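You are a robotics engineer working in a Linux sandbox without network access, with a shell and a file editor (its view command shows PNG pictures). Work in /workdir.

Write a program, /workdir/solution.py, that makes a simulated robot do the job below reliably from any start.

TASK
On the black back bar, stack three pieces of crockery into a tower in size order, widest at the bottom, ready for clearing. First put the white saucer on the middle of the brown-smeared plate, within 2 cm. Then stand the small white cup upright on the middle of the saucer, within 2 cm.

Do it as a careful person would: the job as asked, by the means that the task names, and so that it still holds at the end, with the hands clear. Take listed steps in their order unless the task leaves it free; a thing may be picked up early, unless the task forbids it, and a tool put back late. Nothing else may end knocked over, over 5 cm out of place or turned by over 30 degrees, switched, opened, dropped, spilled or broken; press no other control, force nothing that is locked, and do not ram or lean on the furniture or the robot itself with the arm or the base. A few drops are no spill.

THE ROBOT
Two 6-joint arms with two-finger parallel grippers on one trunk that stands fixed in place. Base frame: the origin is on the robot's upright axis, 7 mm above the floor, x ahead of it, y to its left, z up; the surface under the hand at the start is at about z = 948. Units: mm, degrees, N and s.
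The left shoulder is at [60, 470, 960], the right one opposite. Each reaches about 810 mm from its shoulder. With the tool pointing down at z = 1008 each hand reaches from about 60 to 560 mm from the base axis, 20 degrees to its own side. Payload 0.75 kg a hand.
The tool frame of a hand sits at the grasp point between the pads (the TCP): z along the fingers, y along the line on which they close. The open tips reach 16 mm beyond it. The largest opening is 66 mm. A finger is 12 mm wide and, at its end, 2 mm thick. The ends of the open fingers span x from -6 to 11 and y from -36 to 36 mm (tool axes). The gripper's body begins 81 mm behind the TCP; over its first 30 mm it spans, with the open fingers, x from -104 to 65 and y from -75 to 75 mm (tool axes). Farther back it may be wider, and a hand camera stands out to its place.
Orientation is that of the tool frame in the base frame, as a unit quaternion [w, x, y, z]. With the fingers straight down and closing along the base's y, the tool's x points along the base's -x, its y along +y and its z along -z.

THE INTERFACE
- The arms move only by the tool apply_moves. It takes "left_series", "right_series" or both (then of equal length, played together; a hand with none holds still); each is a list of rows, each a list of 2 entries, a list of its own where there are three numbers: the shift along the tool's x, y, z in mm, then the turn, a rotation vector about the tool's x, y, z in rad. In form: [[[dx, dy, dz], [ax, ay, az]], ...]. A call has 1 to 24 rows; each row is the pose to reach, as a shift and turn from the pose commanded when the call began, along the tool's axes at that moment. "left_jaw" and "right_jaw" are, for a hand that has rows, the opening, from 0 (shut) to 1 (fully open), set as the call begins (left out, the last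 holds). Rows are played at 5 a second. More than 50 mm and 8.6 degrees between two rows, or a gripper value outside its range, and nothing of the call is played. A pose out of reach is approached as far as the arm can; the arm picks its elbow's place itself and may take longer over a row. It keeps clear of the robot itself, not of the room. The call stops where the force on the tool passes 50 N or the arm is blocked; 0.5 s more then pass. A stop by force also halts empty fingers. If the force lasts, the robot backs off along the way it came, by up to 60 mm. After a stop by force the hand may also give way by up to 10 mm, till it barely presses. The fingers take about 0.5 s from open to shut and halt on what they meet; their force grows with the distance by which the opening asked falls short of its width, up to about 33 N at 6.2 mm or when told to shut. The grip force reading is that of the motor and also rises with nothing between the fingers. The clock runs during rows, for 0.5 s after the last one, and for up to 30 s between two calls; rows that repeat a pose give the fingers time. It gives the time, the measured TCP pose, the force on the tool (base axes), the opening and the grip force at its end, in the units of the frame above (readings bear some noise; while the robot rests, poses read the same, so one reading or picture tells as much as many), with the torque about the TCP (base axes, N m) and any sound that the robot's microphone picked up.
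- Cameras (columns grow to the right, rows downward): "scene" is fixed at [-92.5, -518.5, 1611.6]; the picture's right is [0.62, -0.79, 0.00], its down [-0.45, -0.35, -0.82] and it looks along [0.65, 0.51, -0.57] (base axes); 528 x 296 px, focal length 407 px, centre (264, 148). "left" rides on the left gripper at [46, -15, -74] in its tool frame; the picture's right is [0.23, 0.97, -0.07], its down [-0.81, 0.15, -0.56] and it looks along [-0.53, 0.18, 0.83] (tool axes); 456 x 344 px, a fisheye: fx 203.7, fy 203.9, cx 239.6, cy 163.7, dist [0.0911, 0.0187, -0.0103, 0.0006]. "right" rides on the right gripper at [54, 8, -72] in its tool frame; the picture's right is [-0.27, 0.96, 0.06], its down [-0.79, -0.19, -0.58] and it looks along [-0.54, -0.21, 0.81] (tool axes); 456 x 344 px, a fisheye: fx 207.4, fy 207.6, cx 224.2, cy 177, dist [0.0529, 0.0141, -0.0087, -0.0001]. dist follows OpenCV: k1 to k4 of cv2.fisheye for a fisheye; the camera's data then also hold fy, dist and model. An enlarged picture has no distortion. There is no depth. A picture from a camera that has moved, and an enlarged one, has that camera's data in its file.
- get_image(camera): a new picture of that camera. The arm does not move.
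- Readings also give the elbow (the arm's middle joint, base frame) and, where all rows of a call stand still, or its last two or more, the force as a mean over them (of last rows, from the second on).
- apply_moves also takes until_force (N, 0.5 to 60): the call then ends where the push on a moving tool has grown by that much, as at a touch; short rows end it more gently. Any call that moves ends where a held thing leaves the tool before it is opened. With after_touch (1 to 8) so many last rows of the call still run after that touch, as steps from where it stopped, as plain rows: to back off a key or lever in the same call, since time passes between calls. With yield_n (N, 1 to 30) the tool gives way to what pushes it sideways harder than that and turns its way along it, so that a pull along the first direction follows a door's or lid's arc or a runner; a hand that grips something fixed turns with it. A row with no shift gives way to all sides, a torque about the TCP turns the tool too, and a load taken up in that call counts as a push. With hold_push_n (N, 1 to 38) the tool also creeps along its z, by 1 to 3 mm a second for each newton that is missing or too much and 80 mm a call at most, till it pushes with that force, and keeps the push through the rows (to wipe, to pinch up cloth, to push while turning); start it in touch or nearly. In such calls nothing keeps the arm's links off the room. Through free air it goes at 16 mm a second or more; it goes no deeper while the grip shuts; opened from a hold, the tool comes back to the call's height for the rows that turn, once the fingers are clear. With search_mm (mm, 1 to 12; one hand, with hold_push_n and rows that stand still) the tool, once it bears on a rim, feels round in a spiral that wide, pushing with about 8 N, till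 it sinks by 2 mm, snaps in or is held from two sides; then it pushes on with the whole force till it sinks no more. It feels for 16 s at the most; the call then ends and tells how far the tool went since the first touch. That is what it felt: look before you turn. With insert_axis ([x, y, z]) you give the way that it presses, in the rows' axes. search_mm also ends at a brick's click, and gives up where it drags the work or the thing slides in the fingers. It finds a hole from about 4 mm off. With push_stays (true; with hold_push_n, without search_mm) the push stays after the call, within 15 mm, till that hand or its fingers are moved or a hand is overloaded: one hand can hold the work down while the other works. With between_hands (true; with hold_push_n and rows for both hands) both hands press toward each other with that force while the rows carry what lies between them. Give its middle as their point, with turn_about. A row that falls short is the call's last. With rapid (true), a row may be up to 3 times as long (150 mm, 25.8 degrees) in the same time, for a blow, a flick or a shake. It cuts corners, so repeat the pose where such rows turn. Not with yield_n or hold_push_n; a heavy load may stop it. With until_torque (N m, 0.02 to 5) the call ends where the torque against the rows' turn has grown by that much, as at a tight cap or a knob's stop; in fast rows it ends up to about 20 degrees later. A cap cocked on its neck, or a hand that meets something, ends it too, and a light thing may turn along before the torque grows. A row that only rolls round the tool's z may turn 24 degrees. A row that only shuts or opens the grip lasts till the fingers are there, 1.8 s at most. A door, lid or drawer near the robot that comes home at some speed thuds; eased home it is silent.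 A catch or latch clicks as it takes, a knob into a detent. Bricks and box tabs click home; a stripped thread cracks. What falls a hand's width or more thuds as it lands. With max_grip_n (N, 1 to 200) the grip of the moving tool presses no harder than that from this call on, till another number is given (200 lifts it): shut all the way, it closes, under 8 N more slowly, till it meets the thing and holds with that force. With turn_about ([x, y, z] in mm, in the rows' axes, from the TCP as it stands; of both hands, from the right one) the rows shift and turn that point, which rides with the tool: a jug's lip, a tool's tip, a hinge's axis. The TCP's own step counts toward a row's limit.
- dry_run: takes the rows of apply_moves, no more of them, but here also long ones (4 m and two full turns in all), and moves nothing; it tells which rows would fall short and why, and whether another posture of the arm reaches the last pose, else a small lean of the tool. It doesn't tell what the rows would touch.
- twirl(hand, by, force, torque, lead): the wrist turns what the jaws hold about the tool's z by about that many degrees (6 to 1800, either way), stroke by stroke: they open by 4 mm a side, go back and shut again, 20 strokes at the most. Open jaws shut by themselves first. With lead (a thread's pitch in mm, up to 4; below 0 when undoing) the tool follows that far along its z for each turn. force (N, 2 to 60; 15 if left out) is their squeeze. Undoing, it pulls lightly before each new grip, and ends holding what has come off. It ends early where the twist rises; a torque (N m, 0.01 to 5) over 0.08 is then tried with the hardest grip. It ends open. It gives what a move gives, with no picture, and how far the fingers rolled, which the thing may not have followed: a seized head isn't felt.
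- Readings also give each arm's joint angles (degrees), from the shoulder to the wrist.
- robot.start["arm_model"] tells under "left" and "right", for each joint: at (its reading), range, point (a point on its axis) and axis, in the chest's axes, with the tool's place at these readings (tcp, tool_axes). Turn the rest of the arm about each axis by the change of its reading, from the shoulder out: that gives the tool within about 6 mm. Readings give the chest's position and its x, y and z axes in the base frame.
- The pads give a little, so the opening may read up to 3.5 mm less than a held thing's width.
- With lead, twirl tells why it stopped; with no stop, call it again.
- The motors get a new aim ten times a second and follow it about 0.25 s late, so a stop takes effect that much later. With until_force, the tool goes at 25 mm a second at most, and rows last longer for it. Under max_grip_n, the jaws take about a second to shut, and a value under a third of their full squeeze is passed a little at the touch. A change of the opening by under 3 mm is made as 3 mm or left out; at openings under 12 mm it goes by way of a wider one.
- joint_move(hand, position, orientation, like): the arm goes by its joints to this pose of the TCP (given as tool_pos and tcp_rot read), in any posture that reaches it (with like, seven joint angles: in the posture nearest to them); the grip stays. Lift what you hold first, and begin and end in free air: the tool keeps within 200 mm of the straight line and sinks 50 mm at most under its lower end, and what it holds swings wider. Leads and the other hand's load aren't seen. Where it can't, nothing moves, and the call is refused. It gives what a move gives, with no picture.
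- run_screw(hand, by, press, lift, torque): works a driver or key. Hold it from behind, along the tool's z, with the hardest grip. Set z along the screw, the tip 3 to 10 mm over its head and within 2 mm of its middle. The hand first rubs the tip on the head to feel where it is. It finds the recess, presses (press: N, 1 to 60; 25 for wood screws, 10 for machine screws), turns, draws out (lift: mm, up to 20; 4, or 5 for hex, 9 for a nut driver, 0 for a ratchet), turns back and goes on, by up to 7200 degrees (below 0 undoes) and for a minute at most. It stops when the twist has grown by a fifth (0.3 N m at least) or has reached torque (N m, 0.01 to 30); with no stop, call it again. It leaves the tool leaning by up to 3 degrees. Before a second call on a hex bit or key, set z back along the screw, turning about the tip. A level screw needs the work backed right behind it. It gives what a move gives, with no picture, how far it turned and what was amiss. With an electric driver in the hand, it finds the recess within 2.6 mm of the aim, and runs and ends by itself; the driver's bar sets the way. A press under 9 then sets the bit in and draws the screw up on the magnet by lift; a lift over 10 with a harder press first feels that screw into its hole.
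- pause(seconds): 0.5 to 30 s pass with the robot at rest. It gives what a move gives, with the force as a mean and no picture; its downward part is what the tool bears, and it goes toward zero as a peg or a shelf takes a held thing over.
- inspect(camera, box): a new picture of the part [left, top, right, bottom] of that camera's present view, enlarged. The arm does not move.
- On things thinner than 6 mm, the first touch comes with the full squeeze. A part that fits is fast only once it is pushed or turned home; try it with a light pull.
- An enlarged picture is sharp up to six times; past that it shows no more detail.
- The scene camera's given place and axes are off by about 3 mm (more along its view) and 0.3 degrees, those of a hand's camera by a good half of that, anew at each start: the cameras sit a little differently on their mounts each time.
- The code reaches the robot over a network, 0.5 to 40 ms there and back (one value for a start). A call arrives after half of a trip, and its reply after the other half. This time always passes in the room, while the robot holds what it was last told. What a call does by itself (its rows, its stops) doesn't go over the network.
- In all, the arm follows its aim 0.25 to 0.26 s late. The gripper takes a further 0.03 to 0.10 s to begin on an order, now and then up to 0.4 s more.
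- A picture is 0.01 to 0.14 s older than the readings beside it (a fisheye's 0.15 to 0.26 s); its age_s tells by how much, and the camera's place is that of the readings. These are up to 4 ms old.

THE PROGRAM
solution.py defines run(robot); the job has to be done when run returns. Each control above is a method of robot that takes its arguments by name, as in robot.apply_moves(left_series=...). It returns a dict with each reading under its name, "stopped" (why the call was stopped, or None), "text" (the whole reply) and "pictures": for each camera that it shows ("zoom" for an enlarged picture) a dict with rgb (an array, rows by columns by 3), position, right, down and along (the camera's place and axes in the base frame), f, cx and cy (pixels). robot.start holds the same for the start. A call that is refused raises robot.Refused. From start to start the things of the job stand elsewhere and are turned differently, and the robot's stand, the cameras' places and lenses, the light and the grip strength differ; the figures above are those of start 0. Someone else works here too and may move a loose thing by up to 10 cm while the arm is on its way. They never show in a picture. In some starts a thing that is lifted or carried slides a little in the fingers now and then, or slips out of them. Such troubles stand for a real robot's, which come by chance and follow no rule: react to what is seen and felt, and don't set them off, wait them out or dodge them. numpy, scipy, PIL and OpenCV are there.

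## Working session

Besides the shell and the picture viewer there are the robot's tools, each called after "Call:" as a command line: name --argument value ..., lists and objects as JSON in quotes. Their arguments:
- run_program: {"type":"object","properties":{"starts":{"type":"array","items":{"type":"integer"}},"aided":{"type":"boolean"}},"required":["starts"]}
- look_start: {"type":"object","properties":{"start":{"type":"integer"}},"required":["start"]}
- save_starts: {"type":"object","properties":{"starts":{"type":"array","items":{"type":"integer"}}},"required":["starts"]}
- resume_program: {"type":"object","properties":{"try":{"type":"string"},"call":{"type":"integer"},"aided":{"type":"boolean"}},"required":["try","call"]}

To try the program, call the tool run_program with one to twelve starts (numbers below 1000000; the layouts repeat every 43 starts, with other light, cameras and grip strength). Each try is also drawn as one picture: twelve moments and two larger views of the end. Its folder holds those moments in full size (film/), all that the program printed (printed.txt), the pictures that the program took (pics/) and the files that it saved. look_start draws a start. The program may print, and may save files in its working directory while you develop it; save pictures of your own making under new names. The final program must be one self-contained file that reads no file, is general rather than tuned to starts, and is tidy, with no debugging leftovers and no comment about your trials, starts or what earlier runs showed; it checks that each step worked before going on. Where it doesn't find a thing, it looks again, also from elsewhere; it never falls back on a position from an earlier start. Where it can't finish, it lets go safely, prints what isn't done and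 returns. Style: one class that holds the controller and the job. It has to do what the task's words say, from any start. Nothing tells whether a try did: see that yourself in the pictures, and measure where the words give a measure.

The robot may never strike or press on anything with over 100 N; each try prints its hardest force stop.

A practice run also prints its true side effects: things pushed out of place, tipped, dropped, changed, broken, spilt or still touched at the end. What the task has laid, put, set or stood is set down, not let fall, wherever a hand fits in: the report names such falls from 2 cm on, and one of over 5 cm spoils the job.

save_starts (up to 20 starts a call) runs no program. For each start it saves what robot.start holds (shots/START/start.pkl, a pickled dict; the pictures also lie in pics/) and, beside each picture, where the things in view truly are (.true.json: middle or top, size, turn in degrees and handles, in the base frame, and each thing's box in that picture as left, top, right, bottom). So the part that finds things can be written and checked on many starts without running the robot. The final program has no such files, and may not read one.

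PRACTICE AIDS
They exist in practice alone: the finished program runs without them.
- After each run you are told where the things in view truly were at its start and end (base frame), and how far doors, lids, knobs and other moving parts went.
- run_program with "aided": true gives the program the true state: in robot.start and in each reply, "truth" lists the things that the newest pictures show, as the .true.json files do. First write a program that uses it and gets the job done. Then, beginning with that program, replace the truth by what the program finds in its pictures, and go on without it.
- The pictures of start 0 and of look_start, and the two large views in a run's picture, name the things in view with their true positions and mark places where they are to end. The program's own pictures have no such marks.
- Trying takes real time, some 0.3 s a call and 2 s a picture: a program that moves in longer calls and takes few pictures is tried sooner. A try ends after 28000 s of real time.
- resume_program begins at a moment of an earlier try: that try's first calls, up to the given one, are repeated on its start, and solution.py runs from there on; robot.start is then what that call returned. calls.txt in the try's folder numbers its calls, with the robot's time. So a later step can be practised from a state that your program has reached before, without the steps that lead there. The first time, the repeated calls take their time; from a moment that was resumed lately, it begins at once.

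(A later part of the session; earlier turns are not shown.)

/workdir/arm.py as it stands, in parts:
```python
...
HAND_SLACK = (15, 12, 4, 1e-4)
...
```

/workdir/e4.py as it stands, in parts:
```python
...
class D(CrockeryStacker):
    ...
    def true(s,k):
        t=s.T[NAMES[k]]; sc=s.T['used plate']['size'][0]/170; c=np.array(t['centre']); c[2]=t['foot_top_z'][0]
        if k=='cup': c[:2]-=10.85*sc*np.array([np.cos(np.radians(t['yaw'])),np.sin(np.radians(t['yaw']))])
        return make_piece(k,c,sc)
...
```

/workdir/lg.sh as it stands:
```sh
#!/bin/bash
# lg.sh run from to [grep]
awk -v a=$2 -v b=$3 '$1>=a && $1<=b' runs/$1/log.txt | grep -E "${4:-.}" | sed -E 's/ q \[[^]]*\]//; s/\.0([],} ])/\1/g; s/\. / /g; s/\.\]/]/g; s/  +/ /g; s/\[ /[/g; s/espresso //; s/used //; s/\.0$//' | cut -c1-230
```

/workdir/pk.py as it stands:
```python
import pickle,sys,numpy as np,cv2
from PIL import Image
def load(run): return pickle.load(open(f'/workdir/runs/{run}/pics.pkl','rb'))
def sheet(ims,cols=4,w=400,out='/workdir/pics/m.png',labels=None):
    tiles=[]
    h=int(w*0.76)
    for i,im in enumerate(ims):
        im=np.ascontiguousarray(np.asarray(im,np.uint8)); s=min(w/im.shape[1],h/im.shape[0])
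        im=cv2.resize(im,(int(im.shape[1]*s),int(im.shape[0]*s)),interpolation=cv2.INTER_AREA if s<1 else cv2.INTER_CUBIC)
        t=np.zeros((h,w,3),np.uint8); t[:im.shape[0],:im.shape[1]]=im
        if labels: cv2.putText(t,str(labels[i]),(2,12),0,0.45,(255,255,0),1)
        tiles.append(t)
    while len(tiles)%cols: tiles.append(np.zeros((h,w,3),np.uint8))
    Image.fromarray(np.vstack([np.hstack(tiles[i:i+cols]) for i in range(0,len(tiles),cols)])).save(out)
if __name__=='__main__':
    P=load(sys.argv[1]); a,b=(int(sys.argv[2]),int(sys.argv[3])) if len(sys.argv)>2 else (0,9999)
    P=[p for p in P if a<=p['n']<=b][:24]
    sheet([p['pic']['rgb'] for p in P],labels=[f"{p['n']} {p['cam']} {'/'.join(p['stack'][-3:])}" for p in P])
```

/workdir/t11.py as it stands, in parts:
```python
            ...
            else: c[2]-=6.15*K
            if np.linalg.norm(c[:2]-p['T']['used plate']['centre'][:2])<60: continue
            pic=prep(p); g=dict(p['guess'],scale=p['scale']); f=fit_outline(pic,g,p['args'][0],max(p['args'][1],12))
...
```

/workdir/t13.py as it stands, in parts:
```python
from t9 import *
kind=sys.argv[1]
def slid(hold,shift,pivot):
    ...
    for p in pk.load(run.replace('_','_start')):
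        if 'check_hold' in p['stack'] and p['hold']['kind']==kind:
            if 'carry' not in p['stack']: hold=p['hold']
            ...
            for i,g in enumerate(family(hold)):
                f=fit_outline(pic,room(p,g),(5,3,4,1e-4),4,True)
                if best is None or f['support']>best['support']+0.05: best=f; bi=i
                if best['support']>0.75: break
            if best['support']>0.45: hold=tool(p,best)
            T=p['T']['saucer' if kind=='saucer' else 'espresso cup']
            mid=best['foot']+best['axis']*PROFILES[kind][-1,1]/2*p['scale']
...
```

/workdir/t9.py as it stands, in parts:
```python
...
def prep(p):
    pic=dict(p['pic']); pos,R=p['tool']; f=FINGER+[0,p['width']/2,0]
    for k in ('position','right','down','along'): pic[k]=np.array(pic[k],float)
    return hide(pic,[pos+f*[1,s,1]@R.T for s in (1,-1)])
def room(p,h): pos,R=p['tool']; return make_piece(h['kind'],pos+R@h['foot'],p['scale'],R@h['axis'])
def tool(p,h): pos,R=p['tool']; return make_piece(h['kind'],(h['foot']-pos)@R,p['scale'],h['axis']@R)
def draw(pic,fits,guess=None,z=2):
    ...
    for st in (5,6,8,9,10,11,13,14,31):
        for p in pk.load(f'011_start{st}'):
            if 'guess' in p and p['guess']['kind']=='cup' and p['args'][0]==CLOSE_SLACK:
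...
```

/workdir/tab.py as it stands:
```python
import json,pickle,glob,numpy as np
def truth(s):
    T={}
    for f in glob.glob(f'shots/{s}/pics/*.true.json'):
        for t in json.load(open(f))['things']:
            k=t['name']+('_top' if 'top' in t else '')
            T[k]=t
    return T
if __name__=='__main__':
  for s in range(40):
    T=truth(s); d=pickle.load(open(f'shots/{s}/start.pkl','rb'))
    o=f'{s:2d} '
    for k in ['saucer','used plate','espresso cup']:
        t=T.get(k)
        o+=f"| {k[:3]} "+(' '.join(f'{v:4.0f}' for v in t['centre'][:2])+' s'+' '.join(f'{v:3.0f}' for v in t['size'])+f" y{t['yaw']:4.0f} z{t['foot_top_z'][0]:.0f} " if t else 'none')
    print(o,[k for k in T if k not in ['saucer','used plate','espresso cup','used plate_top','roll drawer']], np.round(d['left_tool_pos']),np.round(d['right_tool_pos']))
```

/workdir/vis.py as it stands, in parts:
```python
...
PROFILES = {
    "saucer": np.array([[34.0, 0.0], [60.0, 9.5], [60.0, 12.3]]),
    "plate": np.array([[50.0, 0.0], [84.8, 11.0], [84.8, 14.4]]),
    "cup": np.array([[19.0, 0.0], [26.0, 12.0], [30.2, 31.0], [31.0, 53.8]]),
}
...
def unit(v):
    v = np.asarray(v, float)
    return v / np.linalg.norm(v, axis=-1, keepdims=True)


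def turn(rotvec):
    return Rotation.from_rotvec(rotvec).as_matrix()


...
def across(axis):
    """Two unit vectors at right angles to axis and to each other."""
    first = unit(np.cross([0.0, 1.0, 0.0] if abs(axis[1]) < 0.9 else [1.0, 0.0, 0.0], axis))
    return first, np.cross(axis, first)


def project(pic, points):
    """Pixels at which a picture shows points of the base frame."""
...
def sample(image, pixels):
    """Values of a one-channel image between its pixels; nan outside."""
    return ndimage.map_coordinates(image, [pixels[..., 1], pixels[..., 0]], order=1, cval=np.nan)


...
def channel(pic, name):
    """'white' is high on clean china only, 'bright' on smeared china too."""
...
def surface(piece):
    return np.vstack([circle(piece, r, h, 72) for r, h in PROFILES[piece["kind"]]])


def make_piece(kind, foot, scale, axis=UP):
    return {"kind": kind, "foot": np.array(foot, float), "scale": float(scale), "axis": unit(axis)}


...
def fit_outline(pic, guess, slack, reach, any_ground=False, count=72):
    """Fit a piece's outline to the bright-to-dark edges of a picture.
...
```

View /workdir/pics/m.png

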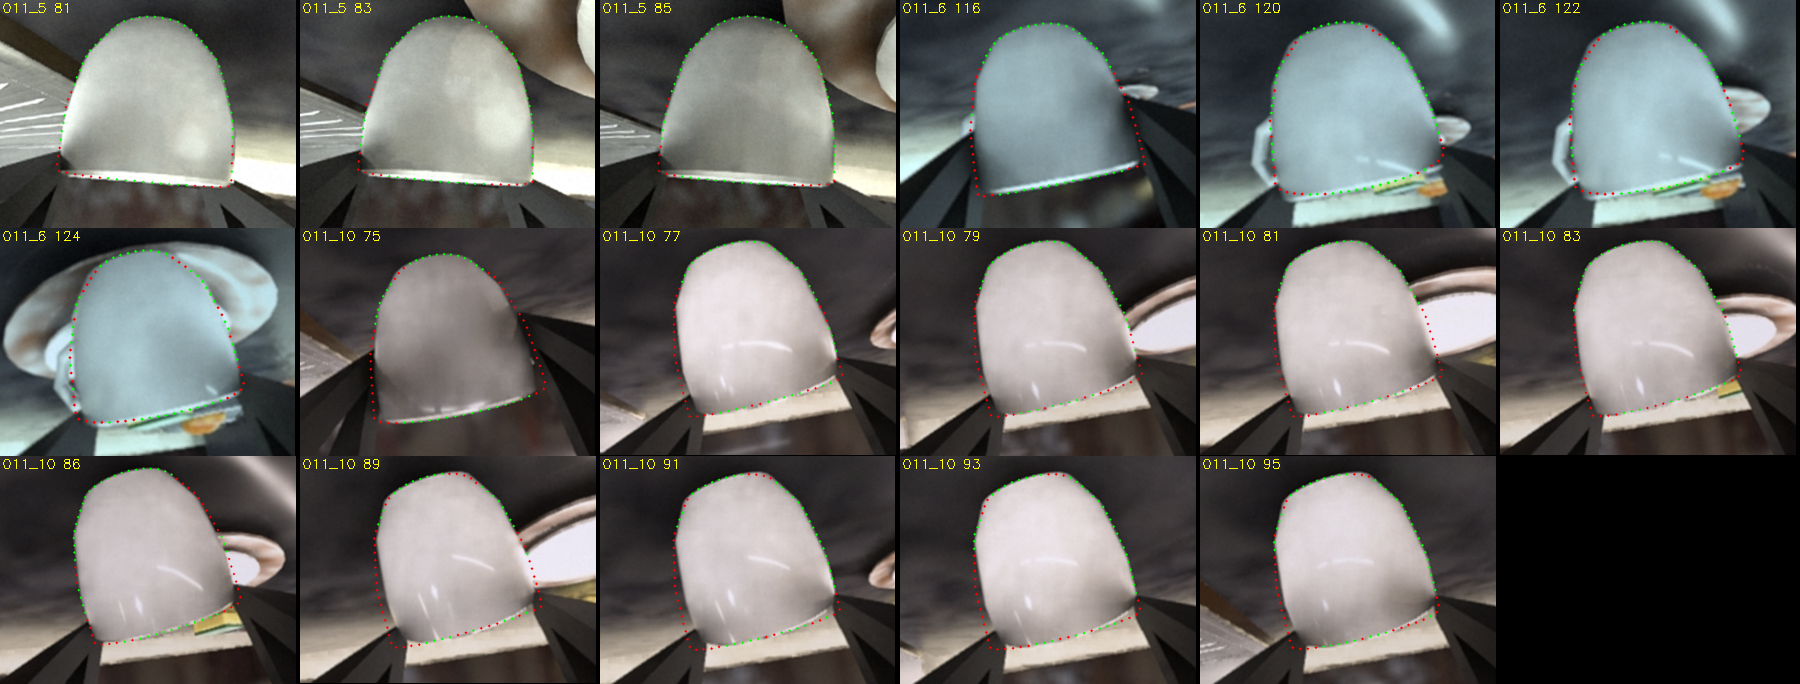

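```bash
cd /workdir && python3 - <<'E'
import json,glob,numpy as np
R=[]
for s in range(40):
    T={}
    for f in glob.glob(f'shots/{s}/pics/*.true.json'):
        d=json.load(open(f)); d=d if isinstance(d,list) else d.get('things',d)
        for t in d: T[t['name']]=t
    try: R.append(T['saucer']['size']+T['used plate']['size']+T['espresso cup']['size'])
    except Exception as e: pass
R=np.array(R,float); k=R[:,3]/170
np.set_printoptions(suppress=True,precision=1,linewidth=200)
print(len(R),(R/k[:,None]).mean(0),(R/k[:,None]).std(0)); print(T['espresso cup'])
E
cat > t14.py <<'E'
from t9 import *
from scipy.optimize import least_squares
import pickle
def slid(hold,shift,pivot):
    R=turn(np.radians(pivot)); c=np.array([0,0,8.])
    return make_piece(hold['kind'],c+R@(hold['foot']+shift-c),hold['scale'],R@hold['axis'])
data=[]
for st,ns in ((5,(81,120,147,72)),(6,(116,120,82)),(10,(75,77,89,93,67)),(14,(74,66)),(31,(79,70)),(8,(74,76,66)),(9,(70,72,61,63)),(13,(98,100,90))):
    for p in pk.load(f'011_start{st}'):
        if p['n'] in ns:
            p['scale']=p['T']['used plate']['size'][0]/170; pic=prep(p)
            if 'check_hold' in p['stack']:
                h=p['hold']; f=max([fit_outline(pic,room(p,slid(h,-h['axis']*d,[0,a,0])),(5,3,4,1e-4),4,True) for d in (0,8,16,24) for a in (0,12,-12,24,-24)],key=lambda f:f['support'])
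            else: f=fit_outline(pic,dict(p['guess'],scale=p['scale']),HAND_SLACK,10)
            data.append([st,p['n'],pic,f,p['T']['espresso cup']['tilt']])
def edges(pic,f,w=4):
    eye=pic['position']; view=unit(f['foot']+f['axis']*25-eye); pl=np.array(across(view))
    d=surface(f)-eye; fl=d@pl.T/(d@view)[:,None]
    hull=cv2.convexHull((fl*1e3).astype(np.float32))[:,0]/1e3; sides=np.roll(hull,-1,0)-hull; L=np.linalg.norm(sides,axis=1); e=np.cumsum(L); at=(np.arange(120)+.5)/120*e[-1]; i=np.searchsorted(e,at)
    P=hull[i]+sides[i]*(1-(e[i]-at)/L[i])[:,None]; N=unit(sides[i][:,::-1]*[1,-1]); st=np.arange(-w-1,w+1.01,.25)
    px=project(pic,eye+100*(view+(P[:,None]+N[:,None]*(st/215)[:,None])@pl))
    ln=np.stack([sample(channel(pic,c),px) for c in ('red','green','blue')],-1); dr=np.linalg.norm(np.nan_to_num(ln[:,:-8]-ln[:,8:]),axis=-1); j=dr.argmax(1)
    ok=dr.max(1)>35
    return view,pl,(P+N*(st[4:-4][j]/215)[:,None])[ok]
def dist(f,pic,view,pl,Q):
    d=surface(f)-pic['position']; fl=d@pl.T/(d@view)[:,None]
    idx=cv2.convexHull((fl*1e3).astype(np.float32),returnPoints=False)[:,0]; h=fl[idx]; s=np.roll(h,-1,0)-h; N=unit(s[:,::-1]*[1,-1])
    return (Q@N.T-(h*N).sum(1)).max(1)*215
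def mod(f,x): return make_piece('cup',f['foot']+x[:3],f['scale'],f['axis']+x[3:]@np.array(across(f['axis']))/50)
def setp(v): PROFILES['cup']=np.array([[v[0],0],[v[1],v[2]],[v[3],v[4]],[31,v[5]]])
v=np.array([19,26,12,30.2,31,53.8])
for it in range(3):
    E=[edges(d[2],d[3],5-it) for d in data]
    def res(x):
        setp(x[:6]); return np.concatenate([dist(mod(d[3],x[6+5*i:11+5*i]),d[2],*E[i]) for i,d in enumerate(data)])
    S=np.zeros((sum(len(e[2]) for e in E),6+5*len(data))); S[:,:6]=1; o=0
    for i,e in enumerate(E): S[o:o+len(e[2]),6+5*i:11+5*i]=1; o+=len(e[2])
    r=least_squares(res,np.r_[v,np.zeros(5*len(data))],loss='cauchy',f_scale=0.6,jac_sparsity=S,max_nfev=60)
    v=r.x[:6]; setp(v)
    for i,d in enumerate(data): d[3]=mod(d[3],r.x[6+5*i:11+5*i])
    print(v,np.median(abs(r.fun)))
ims=[]
for d in data:
    f=fit_outline(d[2],d[3],(5,3,4,1e-4),2,True); print(d[:2],round(f['support'],2),np.degrees(f['axis'][:2]).round(),d[4]); ims.append(draw(d[2],[f]))
pk.sheet(ims,6,300)
E
python3 t14.py
```

```text
[18.89 25.78 12.36 29.99 31.83 53.99] 0.3302594412222954
[18.75 25.81 12.57 30.07 32.58 54.11] 0.2914750466642474
[18.64 25.84 12.72 30.23 33.7  54.16] 0.26903769438403197
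[5, 72] 1.0 [-2.  3.] 0
[5, 81] 0.97 [-1.  5.] 3
[5, 120] 0.96 [-1.  3.] 0
[5, 147] 0.98 [-1.  3.] 1
[6, 82] 0.97 [-5.  4.] 0
[6, 116] 0.98 [-9. -3.] 0
[6, 120] 0.67 [-8. -8.] 10
[10, 67] 1.0 [-2. -2.] 0
[10, 75] 1.0 [ 1. -1.] 1
[10, 77] 0.8 [14.  8.] 22
[10, 89] 0.43 [7. 7.] 28
[10, 93] 0.44 [ 1. -2.] 28
[14, 66] 0.96 [-6. -0.] 0
[14, 74] 1.0 [-4. -2.] 0
[31, 70] 0.99 [-0. -1.] 0
[31, 79] 1.0 [ 1. -2.] 0
[8, 66] 0.96 [-1.  0.] 0
[8, 74] 0.95 [ 0. -0.] 0
[8, 76] 0.95 [1. 0.] 0
[9, 61] 0.97 [-4.  1.] 0
[9, 63] 0.97 [-4.  1.] 0
[9, 70] 1.0 [ 0. -0.] 1
[9, 72] 1.0 [ 0. -0.] 0
[13, 90] 1.0 [-3. -2.] 0
[13, 98] 0.95 [-0. -1.] 0
[13, 100] 0.98 [-0. -1.] 0Traceback (most recent call last):
  File "<stdin>", line 10, in <module>
ValueError: setting an array element with a sequence. The requested array has an inhomogeneous shape after 1 dimensions. The detected shape was (40,) + inhomogeneous part.
```

View /workdir/pics/m.png

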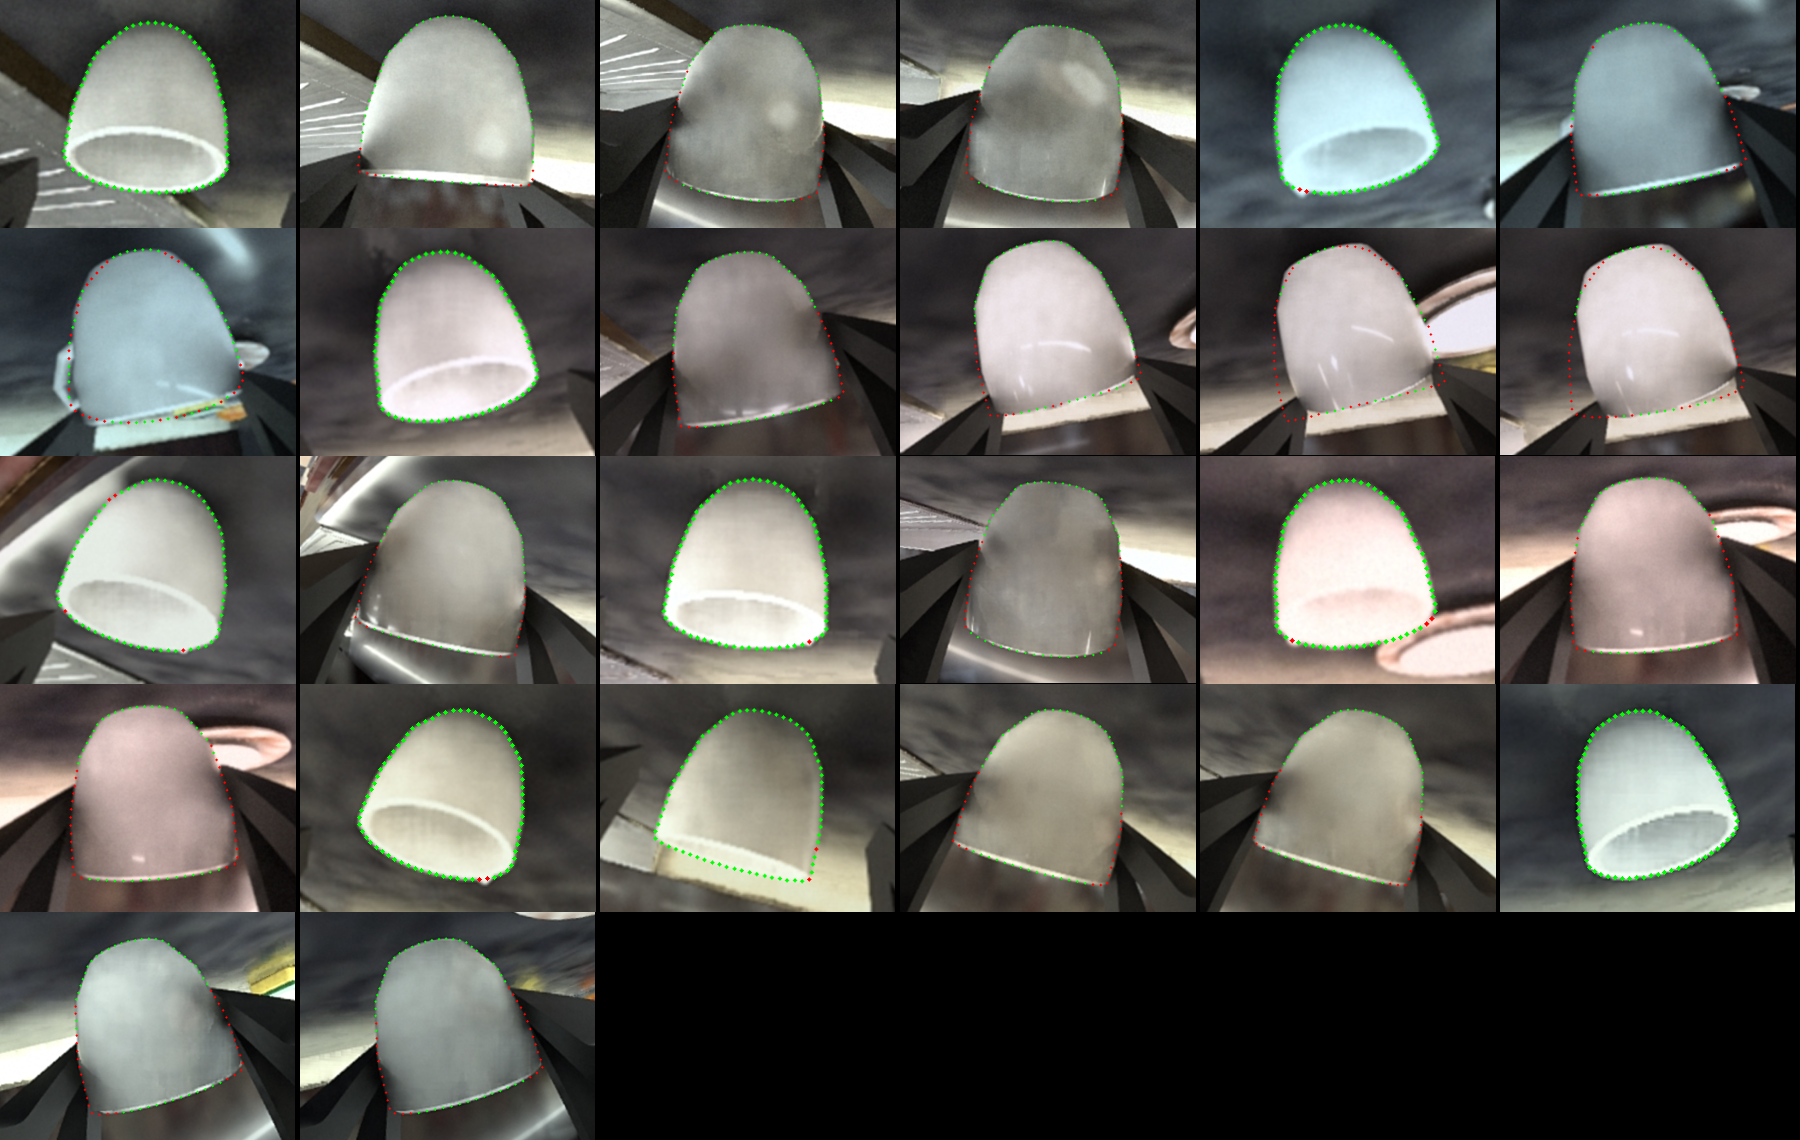

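```bash
cd /workdir && sed -i 's/"cup": np.array(\[\[19.0, 0.0\], \[26.0, 12.0\], \[30.2, 31.0\], \[31.0, 53.8\]\])/"cup": np.array([[18.6, 0.0], [25.8, 12.7], [30.2, 33.7], [31.0, 54.0]])/' vis.py && grep -n '"cup": np' vis.py && cat > t15.py <<'E'
from t9 import *
def slid(hold,shift,pivot):
    R=turn(np.radians(pivot)); c=np.array([0,0,8.])
    return make_piece(hold['kind'],c+R@(hold['foot']+shift-c),hold['scale'],R@hold['axis'])
D=[]
for st,ns in ((5,(81,87,120,156)),(6,(116,120,122,124)),(10,(75,77,83,86,89,93)),(14,(74,82)),(31,(79,88))):
    for p in pk.load(f'011_start{st}'):
        if p['n'] in ns: D.append((st,p))
print('true',[p['T']['espresso cup']['tilt'] for _,p in D])
for mask,slack,reach in ((1,(5,3,4),4),(1,(8,5,10),4),(0,(8,5,10),4),(0,(8,5,10),7),(1,(8,5,10),7),(0,(12,8,15),7)):
    out=[]
    for st,p in D:
        pic=prep(p)
        if not mask: pic['hidden']*=0
        h=p['hold']; sl=(*slack,1e-4)
        fs=[fit_outline(pic,room(p,slid(h,-h['axis']*d,[0,a,0])),sl,reach,True) for d in (0,10,20) for a in (0,15,-15)]
        f=max(fs,key=lambda f:f['support']); f=fit_outline(pic,f,sl,2,True)
        a=tool(p,f)['axis']; out.append((f['support'],np.degrees(np.arctan2(a[0],a[2])-np.arctan2(h['axis'][0],h['axis'][2])),sum(g['support']>f['support']-0.1 for g in fs)))
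    o=np.array(out).T; print(mask,slack,reach); print(o[0]); print(o[1].round()); print(o[2])
E
python3 t15.py
```

```text
11:    "cup": np.array([[18.6, 0.0], [25.8, 12.7], [30.2, 33.7], [31.0, 54.0]]),
16:    "cup": np.array([[10, 7, 0], [20, 8.5, -4], [35, 11, -10], [60, 12, -10]], float),
true [3, 3, 0, 2, 0, 10, 10, 14, 1, 22, 21, 24, 28, 28, 0, 3, 0, 3]
1 (5, 3, 4) 4
[0.97 1.   0.96 0.9  0.96 0.78 0.83 0.75 0.94 0.28 0.54 0.41 0.46 0.36 1.   0.79 0.96 0.89]
[ 2. -1.  0. -1. -4.  2.  3.  4. -1.  2. 17.  2. 14. 15.  1.  0.  1.  0.]
[1. 1. 1. 1. 1. 1. 1. 1. 0. 5. 0. 1. 1. 2. 1. 1. 1. 1.]
1 (8, 5, 10) 4
[0.97 0.98 0.98 0.9  0.98 0.8  0.78 0.75 1.   0.53 0.53 0.5  0.47 0.56 1.   0.78 1.   0.89]
[ 2. -1.  0. -1. -5.  6.  4.  6.  2. 13. 12. 19. 12. 14.  2.  2.  2.  1.]
[1. 1. 1. 1. 2. 1. 1. 1. 1. 1. 1. 1. 1. 0. 1. 1. 1. 2.]
0 (8, 5, 10) 4
[0.96 0.94 0.93 0.82 0.74 0.74 0.69 0.68 0.96 0.5  0.6  0.5  0.33 0.31 0.93 0.81 0.94 0.88]
[ 1. -1.  2.  0. -5.  6.  4.  4.  3. 13. 26. 19.  7.  0.  3.  3.  2.  2.]
[1. 1. 2. 1. 2. 2. 2. 2. 3. 2. 1. 2. 3. 3. 2. 2. 1. 1.]
0 (8, 5, 10) 7
[0.96 0.96 0.89 0.88 0.75 0.72 0.68 0.67 0.96 0.53 0.57 0.39 0.39 0.39 0.93 0.82 0.94 0.88]
[ 1.  1.  1. -0. -5.  6.  4.  4.  3. 13. 11.  1. 11. 10.  3.  3.  2.  2.]
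[2. 2. 3. 2. 3. 1. 1. 2. 3. 1. 1. 5. 2. 3. 2. 2. 3. 1.]
1 (8, 5, 10) 7
[0.98 0.98 0.96 0.92 0.98 0.62 0.78 0.76 1.   0.56 0.57 0.54 0.41 0.55 1.   0.8  0.98 0.89]
[-2. -2.  1. -3. -5. 11.  4.  5.  3. 12. 12. 17. 10. 15.  2.  2.  3.  1.]
[2. 2. 4. 2. 5. 4. 1. 1. 3. 1. 1. 0. 3. 1. 1. 1. 4. 1.]
0 (12, 8, 15) 7
[0.94 0.94 0.93 0.86 0.94 0.76 0.75 0.62 0.96 0.51 0.51 0.38 0.4  0.46 0.93 0.81 0.92 0.88]
[-1. -1.  2. -0.  4.  5.  2.  4.  3. 13. 16.  1. 11. 15.  3.  3.  4.  2.]
[2. 2. 4. 2. 1. 1. 1. 4. 3. 1. 1. 5. 3. 1. 3. 2. 3. 2.]
```

```bash
cd /workdir && cat > t16.py <<'E'
exec(open('t15.py').read().split("print('true'")[0])
ims=[]
for st,p in D:
    if p['T']['espresso cup']['tilt']<8: continue
    pic=prep(p); h=p['hold']; sl=(8,5,10,1e-4); R=[]
    for d in (12,18,24,30):
        for a in (-15,0,15,25,35):
            for z in (0,8):
                f=fit_outline(pic,room(p,slid(h,-h['axis']*d+[0,0,z],[0,a,0])),sl,4,True)
                f=fit_outline(pic,f,sl,3,True); ax=tool(p,f)['axis']
                R.append((round(f['support'],2),d,a,z,round(np.degrees(np.arctan2(ax[0],ax[2])-np.arctan2(h['axis'][0],h['axis'][2]))),tool(p,f)['foot'].round(),f))
    R.sort(key=lambda r:-r[0]); print(st,p['n'],p['T']['espresso cup']['tilt'],h['foot'].round(),*[tuple(str(x) for x in r[:6]) for r in R[:4]])
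    ims.append(draw(pic,[R[0][6]],z=3))
pk.sheet(ims,4,450)
E
python3 t16.py | tr -d "'"
```

```text
6 120 10 [27.  0. 23.] (0.9, 24, 0, 8, 5, [40. -0. 40.]) (0.81, 18, 0, 8, 5, [41.  1. 38.]) (0.81, 24, 0, 0, 5, [40.  1. 39.]) (0.78, 12, 0, 8, 5, [41.  1. 38.])
6 122 10 [27.  0. 23.] (0.88, 18, -15, 8, 2, [40. -0. 42.]) (0.87, 18, 0, 8, 4, [40. -0. 41.]) (0.87, 24, 0, 8, 3, [40. -0. 42.]) (0.82, 24, -15, 8, 1, [40. -0. 44.])
6 124 14 [27.  0. 23.] (0.78, 18, 0, 8, 5, [42. -0. 37.]) (0.76, 12, 0, 8, 9, [43.  1. 35.]) (0.76, 24, 0, 0, 4, [42. -1. 38.]) (0.75, 18, 0, 0, 10, [43.  0. 36.])
10 77 22 [27.  0. 25.] (0.97, 18, 15, 8, 21, [54. -4. 30.]) (0.97, 24, 15, 0, 21, [54. -4. 30.]) (0.97, 24, 25, 8, 21, [54. -4. 30.]) (0.97, 30, 25, 0, 21, [54. -4. 30.])
10 83 21 [27.  0. 25.] (0.95, 24, 15, 0, 22, [55. -3. 30.]) (0.95, 24, 15, 8, 22, [55. -4. 30.]) (0.95, 24, 25, 8, 22, [55. -4. 30.]) (0.95, 30, 15, 0, 22, [55. -3. 30.])
10 86 24 [27.  0. 25.] (0.94, 18, 15, 8, 22, [55. -4. 29.]) (0.92, 24, 15, 0, 22, [55. -4. 30.]) (0.92, 24, 15, 8, 22, [55. -4. 30.]) (0.92, 24, 25, 8, 22, [55. -4. 30.])
10 89 28 [27.  0. 25.] (0.86, 24, 15, 8, 29, [56. -5. 36.]) (0.69, 30, 25, 8, 23, [54. -5. 35.]) (0.5, 18, 35, 8, 36, [56.  1. 19.]) (0.48, 30, 0, 8, -9, [49. -3. 50.])
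10 93 28 [27.  0. 25.] (0.97, 30, 15, 8, 29, [56. -4. 35.]) (0.95, 24, 15, 8, 29, [56. -5. 35.]) (0.94, 30, 25, 8, 28, [55. -4. 35.]) (0.89, 24, 25, 8, 29, [56. -5. 35.])
```

View /workdir/pics/m.png

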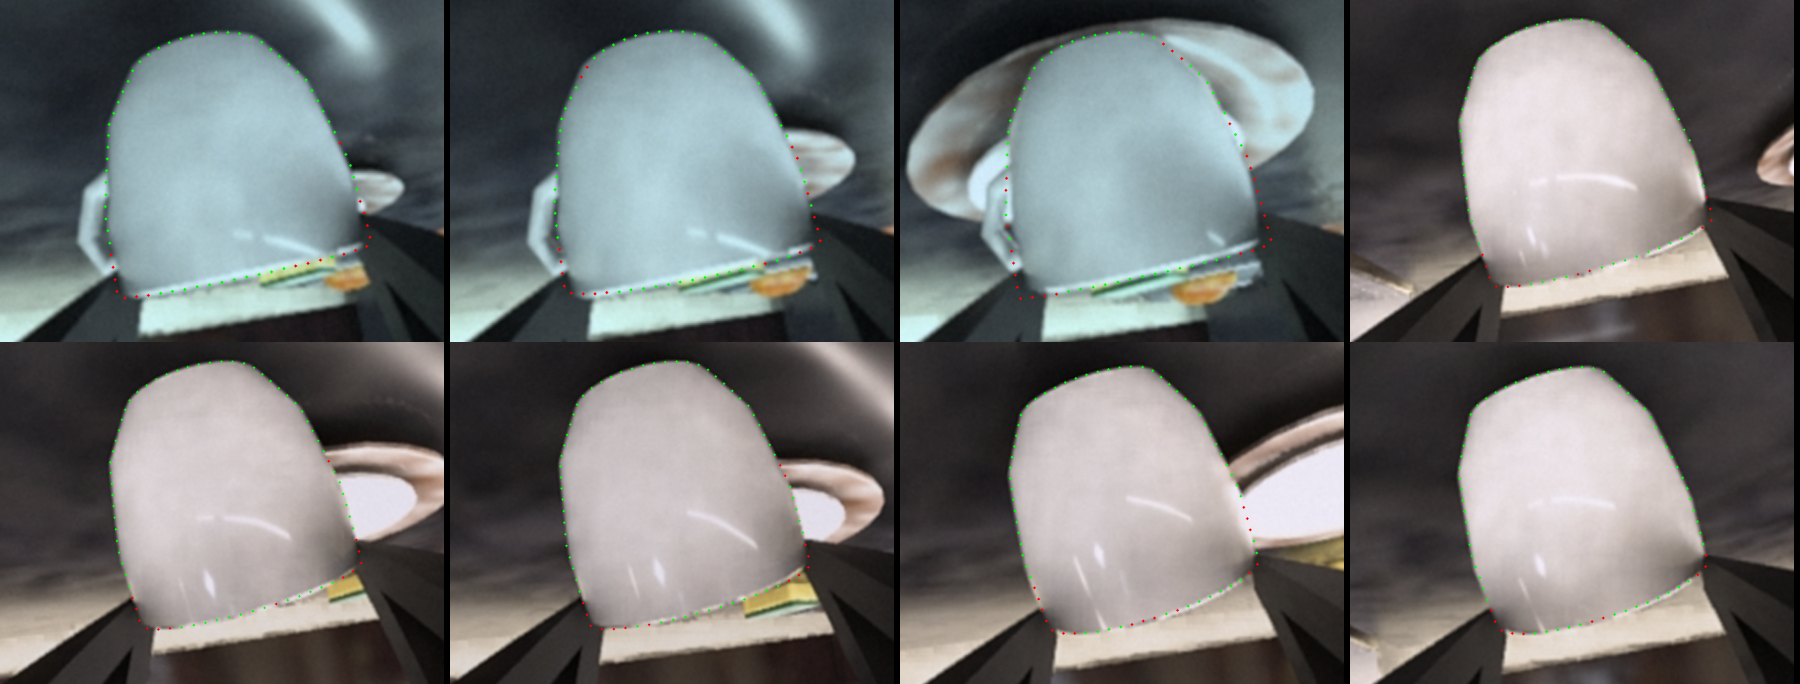

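```bash
cd /workdir && python3 - <<'E'
s=open('t13.py').read()
s=s.replace("f=fit_outline(pic,room(p,g),(5,3,4,1e-4),4,True)","f=fit_outline(pic,room(p,g),SL,4,True); f=fit_outline(pic,f,SL,2,True)").replace("kind=sys.argv[1]","kind=sys.argv[1]; SL=(8,5,10,1e-4) if kind=='cup' else (5,2,3,1e-4)").replace("best['support']>0.75","best['support']>0.85")
s=s.replace("for a in (0,12,-12,24,-24)","for a in (0,16,-16)")
open('t13.py','w').write(s)
E
python3 t13.py saucer 011_5 011_6 011_7 011_10 011_14 011_26 011_31
```

```text
011_5 32 0 0 0.89 [ 1. -2. 66.] [-0.05 -0.97 -0.23] tilt 11 12 [-6.  3.  7.] 0.05
011_5 34 0 0 1.0 [ 1. -1. 66.] [-0.05 -0.97 -0.23] tilt 11 12 [-5.  3.  6.] 0.05
011_5 36 3 3 0.91 [-7. 11. 68.] [ 0. -1.  0.] tilt 23 24 [-5.  2.  6.] 0.16
011_5 38 21 29 0.73 [-20.  13.  65.] [ 0.01 -1.    0.07] tilt 27 26 [-8.  2.  6.] 1.11
011_5 40 19 29 0.77 [-4.  8. 75.] [-0.02 -1.    0.02] tilt 24 24 [ -2. -14.   6.] 1.08
011_5 43 25 29 0.76 [-20.   8.  79.] [ 0.07 -1.    0.  ] tilt 24 24 [ 6. -1.  3.] 1.07
011_6 36 0 0 0.95 [ 0. -1. 57.] [ 0.04 -0.97 -0.23] tilt 10 12 [-0. 18.  9.] 0.05
011_6 38 0 0 1.0 [ 1. -1. 58.] [ 0.04 -0.97 -0.22] tilt 11 13 [ 2. 17.  8.] 0.05
011_6 40 0 0 0.93 [ 1. -0. 59.] [ 0.04 -0.97 -0.22] tilt 11 13 [ 4. 16.  7.] 0.05
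011_6 42 0 0 0.93 [ 1.  0. 59.] [ 0.04 -0.97 -0.22] tilt 10 12 [ 4. 14.  7.] 0.05
011_6 44 0 0 1.0 [ 1.  0. 60.] [ 0.03 -0.98 -0.22] tilt 10 13 [ 7. 13.  7.] 0.05
011_7 33 0 0 1.0 [-5.  4. 65.] [ 0.03  0.97 -0.24] tilt 13 12 [-15.  15.  -4.] 0.05
011_7 35 0 0 1.0 [-5.  4. 64.] [ 0.04  0.97 -0.24] tilt 13 11 [-15.  16.  -3.] 0.05
011_7 37 0 0 1.0 [-5.  4. 64.] [ 0.04  0.97 -0.24] tilt 12 11 [-14.  19.  -3.] 0.05
011_7 39 0 0 1.0 [-5.  4. 64.] [ 0.04  0.97 -0.24] tilt 12 10 [-13.  21.  -2.] 0.05
011_7 41 0 0 0.93 [-5.  4. 64.] [ 0.04  0.97 -0.24] tilt 12 10 [-11.  21.  -2.] 0.05
011_7 44 0 0 0.95 [-5.  4. 64.] [ 0.04  0.97 -0.24] tilt 12 11 [-11.  21.  -2.] 0.05
011_10 30 0 0 0.96 [ 0. -1. 64.] [ 0.07 -0.97 -0.24] tilt 11 13 [8. 9. 6.] 0.05
011_10 32 0 0 0.96 [ 1. -1. 66.] [ 0.07 -0.97 -0.23] tilt 11 12 [8. 8. 4.] 0.05
011_10 34 0 0 1.0 [ 1. -1. 66.] [ 0.07 -0.97 -0.23] tilt 11 13 [9. 8. 3.] 0.05
011_10 36 0 0 0.89 [ 2.  1. 65.] [ 0.06 -0.98 -0.2 ] tilt 12 13 [ 8. 11.  3.] 0.05
011_10 39 0 29 0.79 [ 3. -0. 66.] [ 0.07 -0.98 -0.21] tilt 11 13 [9. 9. 3.] 1.17
011_10 41 0 0 0.96 [ 5. -0. 67.] [ 0.05 -0.98 -0.2 ] tilt 12 13 [9. 9. 3.] 0.05
011_14 29 0 0 0.91 [-3. -3. 67.] [ 0.07 -0.97 -0.23] tilt 13 12 [-0. -9.  4.] 0.05
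011_14 31 0 0 0.93 [-3. -2. 67.] [ 0.07 -0.97 -0.23] tilt 15 14 [ -2. -10.   4.] 0.05
011_14 33 0 0 0.93 [-3. -2. 67.] [ 0.07 -0.97 -0.23] tilt 15 14 [ -2. -12.   4.] 0.05
011_14 36 5 5 0.88 [-3. -2. 72.] [ 0.07 -0.97 -0.24] tilt 15 15 [  2. -11.   0.] 0.25
011_14 38 0 0 0.93 [-3. -2. 71.] [ 0.07 -0.97 -0.23] tilt 16 15 [  1. -12.   0.] 0.05
011_26 33 0 0 1.0 [ 6.  5. 66.] [-0.01  0.96 -0.26] tilt 9 10 [ 4. -1. 11.] 0.05
011_26 35 0 0 1.0 [ 6.  5. 64.] [-0.01  0.96 -0.26] tilt 9 11 [ 3. -3. 12.] 0.05
011_26 37 0 0 1.0 [ 6.  5. 65.] [-0.01  0.96 -0.26] tilt 9 11 [ 4. -4. 10.] 0.05
011_26 39 0 0 1.0 [ 6.  5. 64.] [-0.01  0.97 -0.26] tilt 10 11 [ 3. -5. 10.] 0.05
011_26 41 0 0 1.0 [ 6.  5. 64.] [-0.01  0.97 -0.26] tilt 11 12 [ 3. -6. 10.] 0.05
011_31 31 0 0 1.0 [-4. -1. 63.] [ 0.05 -0.97 -0.23] tilt 11 12 [10.  8. 11.] 0.05
011_31 33 0 0 0.95 [-4. -1. 62.] [ 0.06 -0.97 -0.23] tilt 11 12 [10.  9. 11.] 0.05
011_31 35 0 0 0.93 [-4. -1. 63.] [ 0.05 -0.97 -0.23] tilt 11 12 [ 9. 11. 10.] 0.05
011_31 37 0 0 1.0 [-3.  0. 63.] [ 0.05 -0.97 -0.22] tilt 10 11 [ 9. 11.  9.] 0.05
011_31 40 0 0 1.0 [-3.  0. 64.] [ 0.05 -0.98 -0.22] tilt 10 12 [ 7. 11.  8.] 0.05
```

View /workdir/pics/m.png

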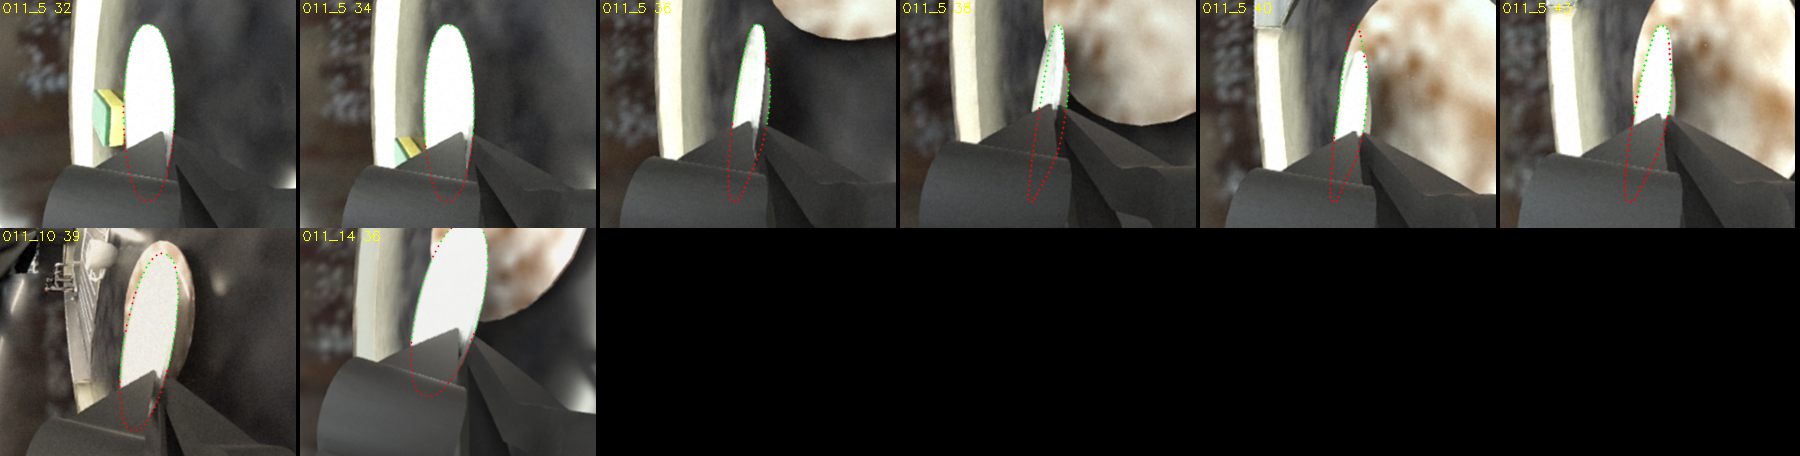

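```bash
cd /workdir && cat t8.py; cat dev.py | head -60; ./lg.sh 011_start26 41 110
```

```text
from dev import *
from vis import *
import pk,sys,os
for run in sorted(glob.glob('runs/'+(sys.argv[1] if len(sys.argv)>1 else '010')+'*')):
    run=os.path.basename(run); last=None
    for p in pk.load(run):
        if p['cam']!='scene' or not p['zoom']: continue
        T=p['T']; pic=p['pic']; k=T['used plate']['size'][0]/170
        pl=fit_outline(pic,make_piece('plate',tfoot(T,'plate'),k),(12,1,.5,.015),15)
        if pl['support']<0.55: continue
        key=[T[n]['centre'] for n in T]
        if key==last: continue
        last=key; t=time.time()
        s=find_rim(pic,'saucer',pl,36); s2=fit_outline(pic,s,(4,1,1,1e-4),4)
        base=s2 if s['support']>.5 else dict(pl,foot=pl['foot']+UP*7)
        c=find_rim(pic,'cup',base,45)
        print(run,p['n'],'pl %.2f'%pl['support'],'| s %.2f %.2f'%(s['support'],s2['support']),(s['foot']-pl['foot'])[:2].round(1),(s2['foot']-pl['foot'])[:2].round(1),(tfoot(T,'saucer')-tfoot(T,'plate'))[:2].round(),'sm %.2f'%smear(pic,s2),'| c %.2f'%c['support'],(c['foot']-pl['foot'])[:2].round(1),(tfoot(T,'cup')-tfoot(T,'plate'))[:2].round(1),'%.1f'%(time.time()-t))
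import json,glob,pickle,numpy as np,cv2,time
from PIL import Image
from tab import truth
from mont import mont
np.set_printoptions(suppress=True,linewidth=200,precision=2)
def load(f):
    c=json.load(open(f[:-4]+'.json'))
    c={k:(np.array(v) if isinstance(v,list) else v) for k,v in c.items()}
    c['rgb']=np.array(Image.open(f).convert('RGB')); return c
def start(s): return pickle.load(open(f'shots/{s}/start.pkl','rb'))
NAMES={'saucer':'saucer','plate':'used plate','cup':'espresso cup'}
def draw(pic,fits,z=2):
    im=cv2.resize(pic['rgb'],None,fx=z,fy=z,interpolation=cv2.INTER_CUBIC)
    for f in fits:
        for p,h in zip(f['outline'],f['hits']):
            if np.abs(p).max()<3000: cv2.circle(im,tuple(int(v) for v in (p+.5)*z),2,(0,200,0) if h else (255,0,0),-1)
    return im
def tfoot(T,kind):
    t=T.get(NAMES[kind])
    if not t: return None
    sc=T['saucer']['size'][0]/120.3; c=np.array(t['centre']); c[2]=t['foot_top_z'][0]
    if kind=='cup': c[:2]-=10.85*sc*np.array([np.cos(np.radians(t['yaw'])),np.sin(np.radians(t['yaw']))])
    return c
41 hold [6 4.9 64.3] [-0.01 0.97 -0.26]
42 track plate [681.3 -103.1 965.3] [1.6 -3.8] sup 0.61 strain 0.3
43 TRUE saucer [680, -101, 985] 15 -171
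43 mv r [633 -140 1019 62 95 0] e [-0.6 -0.8 -5.8] F [-17 -11 -4] w 3.7
44 TRUE saucer [682, -100, 992] 15 -171
44 mv r [633 -140 1019 62 95 0] e [0.5 -0.3 1.1] F [2 -1 -9] w 3.7
45 TRUE saucer [681, -99, 982] 15 -171
45 mv r [633 -139 1012 62 95 0] e [0.8 1.3 -1.9] F [2 2 6] w 3.7
46 TRUE saucer [681, -99, 980] 15 -171
46 mv r [633 -139 1010 62 95 0] e [0.7 1.2 -1.6] F [2 2 6] w 3.7
47 TRUE saucer [682, -98, 978] 15 -171
47 mv r [633 -139 1008 62 95 0] e [1.4 1.4 -1.8] F [2 0 5] w 3.7
48 TRUE saucer [681, -99, 977] 15 -171
48 mv r [633 -139 1006 62 95 0] e [1 1.1 -1.5] F [6 1 5] w 3.7
49 TRUE saucer [681, -99, 976] 14 -171
49 mv r [633 -139 1004 62 95 0] e [0.9 0.8 -0.6] F [5 2 5] w 3.7
49 touch 5.5
50 TRUE saucer [679, -99, 973] 9 -172
50 jaws 22 21.8
51 TRUE saucer [677, -104, 972] 8 -167
51 mv r [636 -139 1002 32 98 0] e [-0.2 0.7 -3.7] F [-28 -15 -7] w 21.8
52 TRUE saucer [677, -104, 971] 7 -166
52 mv r [636 -139 998 32 98 0] e [-0.4 -0.3 -1.5] F [11 6 -2] w 21.8
53 mv r [636 -139 996 32 98 0] e [-0.4 -0.4 0.5] F [23 14 3] w 21.8
54 TRUE saucer [678, -104, 971] 7 -166
54 mv r [636 -139 994 32 98 0] e [0.4 -0.1 3.1] F [28 15 4] w 21.8
54 touch 12.7
55 TRUE saucer [676, -105, 976] 15 -167
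55 mv r [636 -140 1000 32 98 0] e [-0.2 -0 8.4] F [-11 -6 -8] w 21.8
56 TRUE saucer [661, -114, 975] 14 -167
56 mv r [619 -149 1008 32 98 0] e [0.5 1 -0.8] F [29 17 5] w 21.8
57 TRUE saucer [665, -113, 968] 2 -168
57 mv r [608 -156 1029 32 98 0] e [-1.4 -0.2 -2 ] F [-3 -1 -8] w 21.8
58 mv r [608 -156 1088 32 98 0] e [-2.1 -2 -3.2] F [-24 -15 -12] w 21.8
60 mv r [242 -365 1148 0 0 0] e [-0.4 -0.2 1.6] F [6 3 3] w 66
63 SURVEY level 958.3 scale 1.012 handle -55 {'plate': [682, -107, 958], 'cup': [486, -341, 958], 'saucer': [667, -120, 966]} {'saucer': [-16, -13, 8]}
64 mv r [551 -187 1071 52 -0 0] e [0.3 2.1 -1.3] F [-13 -8 -3] w 66
65 track plate [681.7 -97.3 967 ] [0.5 -4.2] sup 1 strain 1.1
65 track saucer [666.2 -110.2 975 ] [0.5 -4.2] sup 1 strain 1.1
66 mv r [618 -140 1026 54 5 0] e [0.2 0.7 -1.7] F [-15 -9 -2] w 66
67 track plate [680.7 -98.3 963.1] [0.5 -4.4] sup 1 strain 0.3
67 track saucer [665.2 -111.3 971.1] [0.5 -4.4] sup 1 strain 0.3
68 mv r [654 -120 1004 54 5 0] e [0.1 -0.2 -2.3] F [-20 -13 -3] w 0
69 mv r [654 -119 998 54 5 0] e [0.7 -0.4 -1.1] F [3 2 7] w 0
70 mv r [654 -119 996 54 5 0] e [0.5 -0.4 -1.2] F [4 1 5] w 0
71 mv r [654 -119 994 54 5 0] e [0.6 -0.8 -0.8] F [4 1 6] w 0
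72 mv r [654 -119 993 54 5 0] e [1 -0.7 -0.1] F [4 1 6] w 0
73 mv r [654 -119 991 54 5 0] e [1.2 -0.7 1.8] F [4 2 6] w 0
74 mv r [654 -118 989 54 5 0] e [1.4 -0.5 3.9] F [4 1 8] w 0
74 touch 11.9
75 mv r [662 -112 986 54 5 0] e [0.7 0.9 5.5] F [-10 -6 2] w 0
76 mv r [670 -106 982 54 5 0] e [0.8 1 8.9] F [-21 -13 0] w 0
77 mv r [670 -108 1007 54 5 0] e [-0.6 1.3 3.3] F [-0 1 -7] w 0
78 mv r [653 -118 1022 54 5 0] e [-0.6 -0.2 1 ] F [25 15 2] w 0
79 mv r [653 -118 1088 54 5 0] e [0.1 -1.6 -2.7] F [-23 -14 -10] w 0
80 mv r [242 -365 1148 0 0 0] e [1.8 0.3 1.1] F [2 2 -8] w 65.8
83 SURVEY level 958.3 scale 1.012 handle -55 {'plate': [682, -107, 958], 'cup': [486, -341, 958], 'saucer': [667, -120, 966]} {'saucer': [-15, -13, 8]}
84 mv r [551 -187 1071 52 -0 0] e [-0.8 -1 0.4] F [-13 -8 -2] w 65.8
85 track plate [682.1 -97.1 966.9] [0.5 -4.3] sup 1 strain 1.1
85 track saucer [666.7 -110 974.9] [0.5 -4.3] sup 1 strain 1.1
86 mv r [618 -139 1026 54 5 0] e [0.5 0.4 -1.2] F [-17 -10 -3] w 65.8
87 track plate [680.3 -98.3 963 ] [0.5 -4.3] sup 1 strain 0.3
87 track saucer [664.9 -111.2 971 ] [0.5 -4.3] sup 1 strain 0.3
88 mv r [654 -120 1004 54 5 0] e [-0.9 1.2 -3.3] F [-20 -12 -4] w 0
89 mv r [654 -119 998 54 5 0] e [-0.3 1.2 0.2] F [4 2 7] w 0
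90 mv r [654 -119 996 54 5 0] e [-0.4 1.3 -2.1] F [6 2 5] w 0
91 mv r [654 -119 994 54 5 0] e [-0.3 1 -2 ] F [10 5 7] w 0
92 mv r [654 -119 992 54 5 0] e [-0.2 0.9 -0.1] F [9 4 7] w 0
93 mv r [654 -119 990 54 5 0] e [0.3 1 1.8] F [9 4 8] w 0
93 touch 11.8
94 mv r [662 -112 986 54 5 0] e [-0.6 0.8 5.8] F [-19 -12 -2] w 0
95 mv r [669 -106 982 54 5 0] e [0.2 1.1 9.3] F [-20 -12 1] w 0
96 mv r [669 -108 1007 54 5 0] e [-0.5 -0.7 -0.6] F [1 0 -9] w 0
97 mv r [652 -118 1022 54 5 0] e [1.5 0.4 1.3] F [25 15 2] w 0
98 mv r [652 -118 1088 54 5 0] e [0.2 -1 0.4] F [-24 -15 -9] w 0
99 mv r [242 -365 1148 0 0 0] e [0.5 -0.1 1.4] F [2 0 -8] w 66
102 SURVEY level 958.3 scale 1.012 handle -55 {'plate': [682, -107, 958], 'cup': [486, -341, 958], 'saucer': [667, -120, 966]} {'saucer': [-15, -13, 8]}
103 mv r [551 -187 1071 52 -0 0] e [1 -1.2 2.9] F [-12 -8 -3] w 66
104 track plate [682.7 -96.1 967.1] [0.4 -4.3] sup 1 strain 1.1
104 track saucer [667.4 -108.9 975.1] [0.4 -4.3] sup 1 strain 1.1
105 mv r [619 -139 1026 54 5 0] e [-0.6 1.5 -0.2] F [-18 -10 -3] w 66
106 track plate [681 -98.1 963.5] [0.4 -4.4] sup 1 strain 0.3
106 track saucer [665.8 -110.9 971.5] [0.4 -4.4] sup 1 strain 0.3
107 mv r [655 -119 1005 54 5 0] e [-1.5 0.7 -2.5] F [-22 -12 -4] w 0
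108 mv r [655 -119 999 54 5 0] e [-0.7 0.4 -0.6] F [4 2 5] w 0
109 mv r [655 -119 997 54 5 0] e [-0.4 0.5 -0.1] F [4 2 6] w 0
110 mv r [655 -119 995 54 5 0] e [-0.3 0.5 -0.1] F [3 3 7] w 0
```

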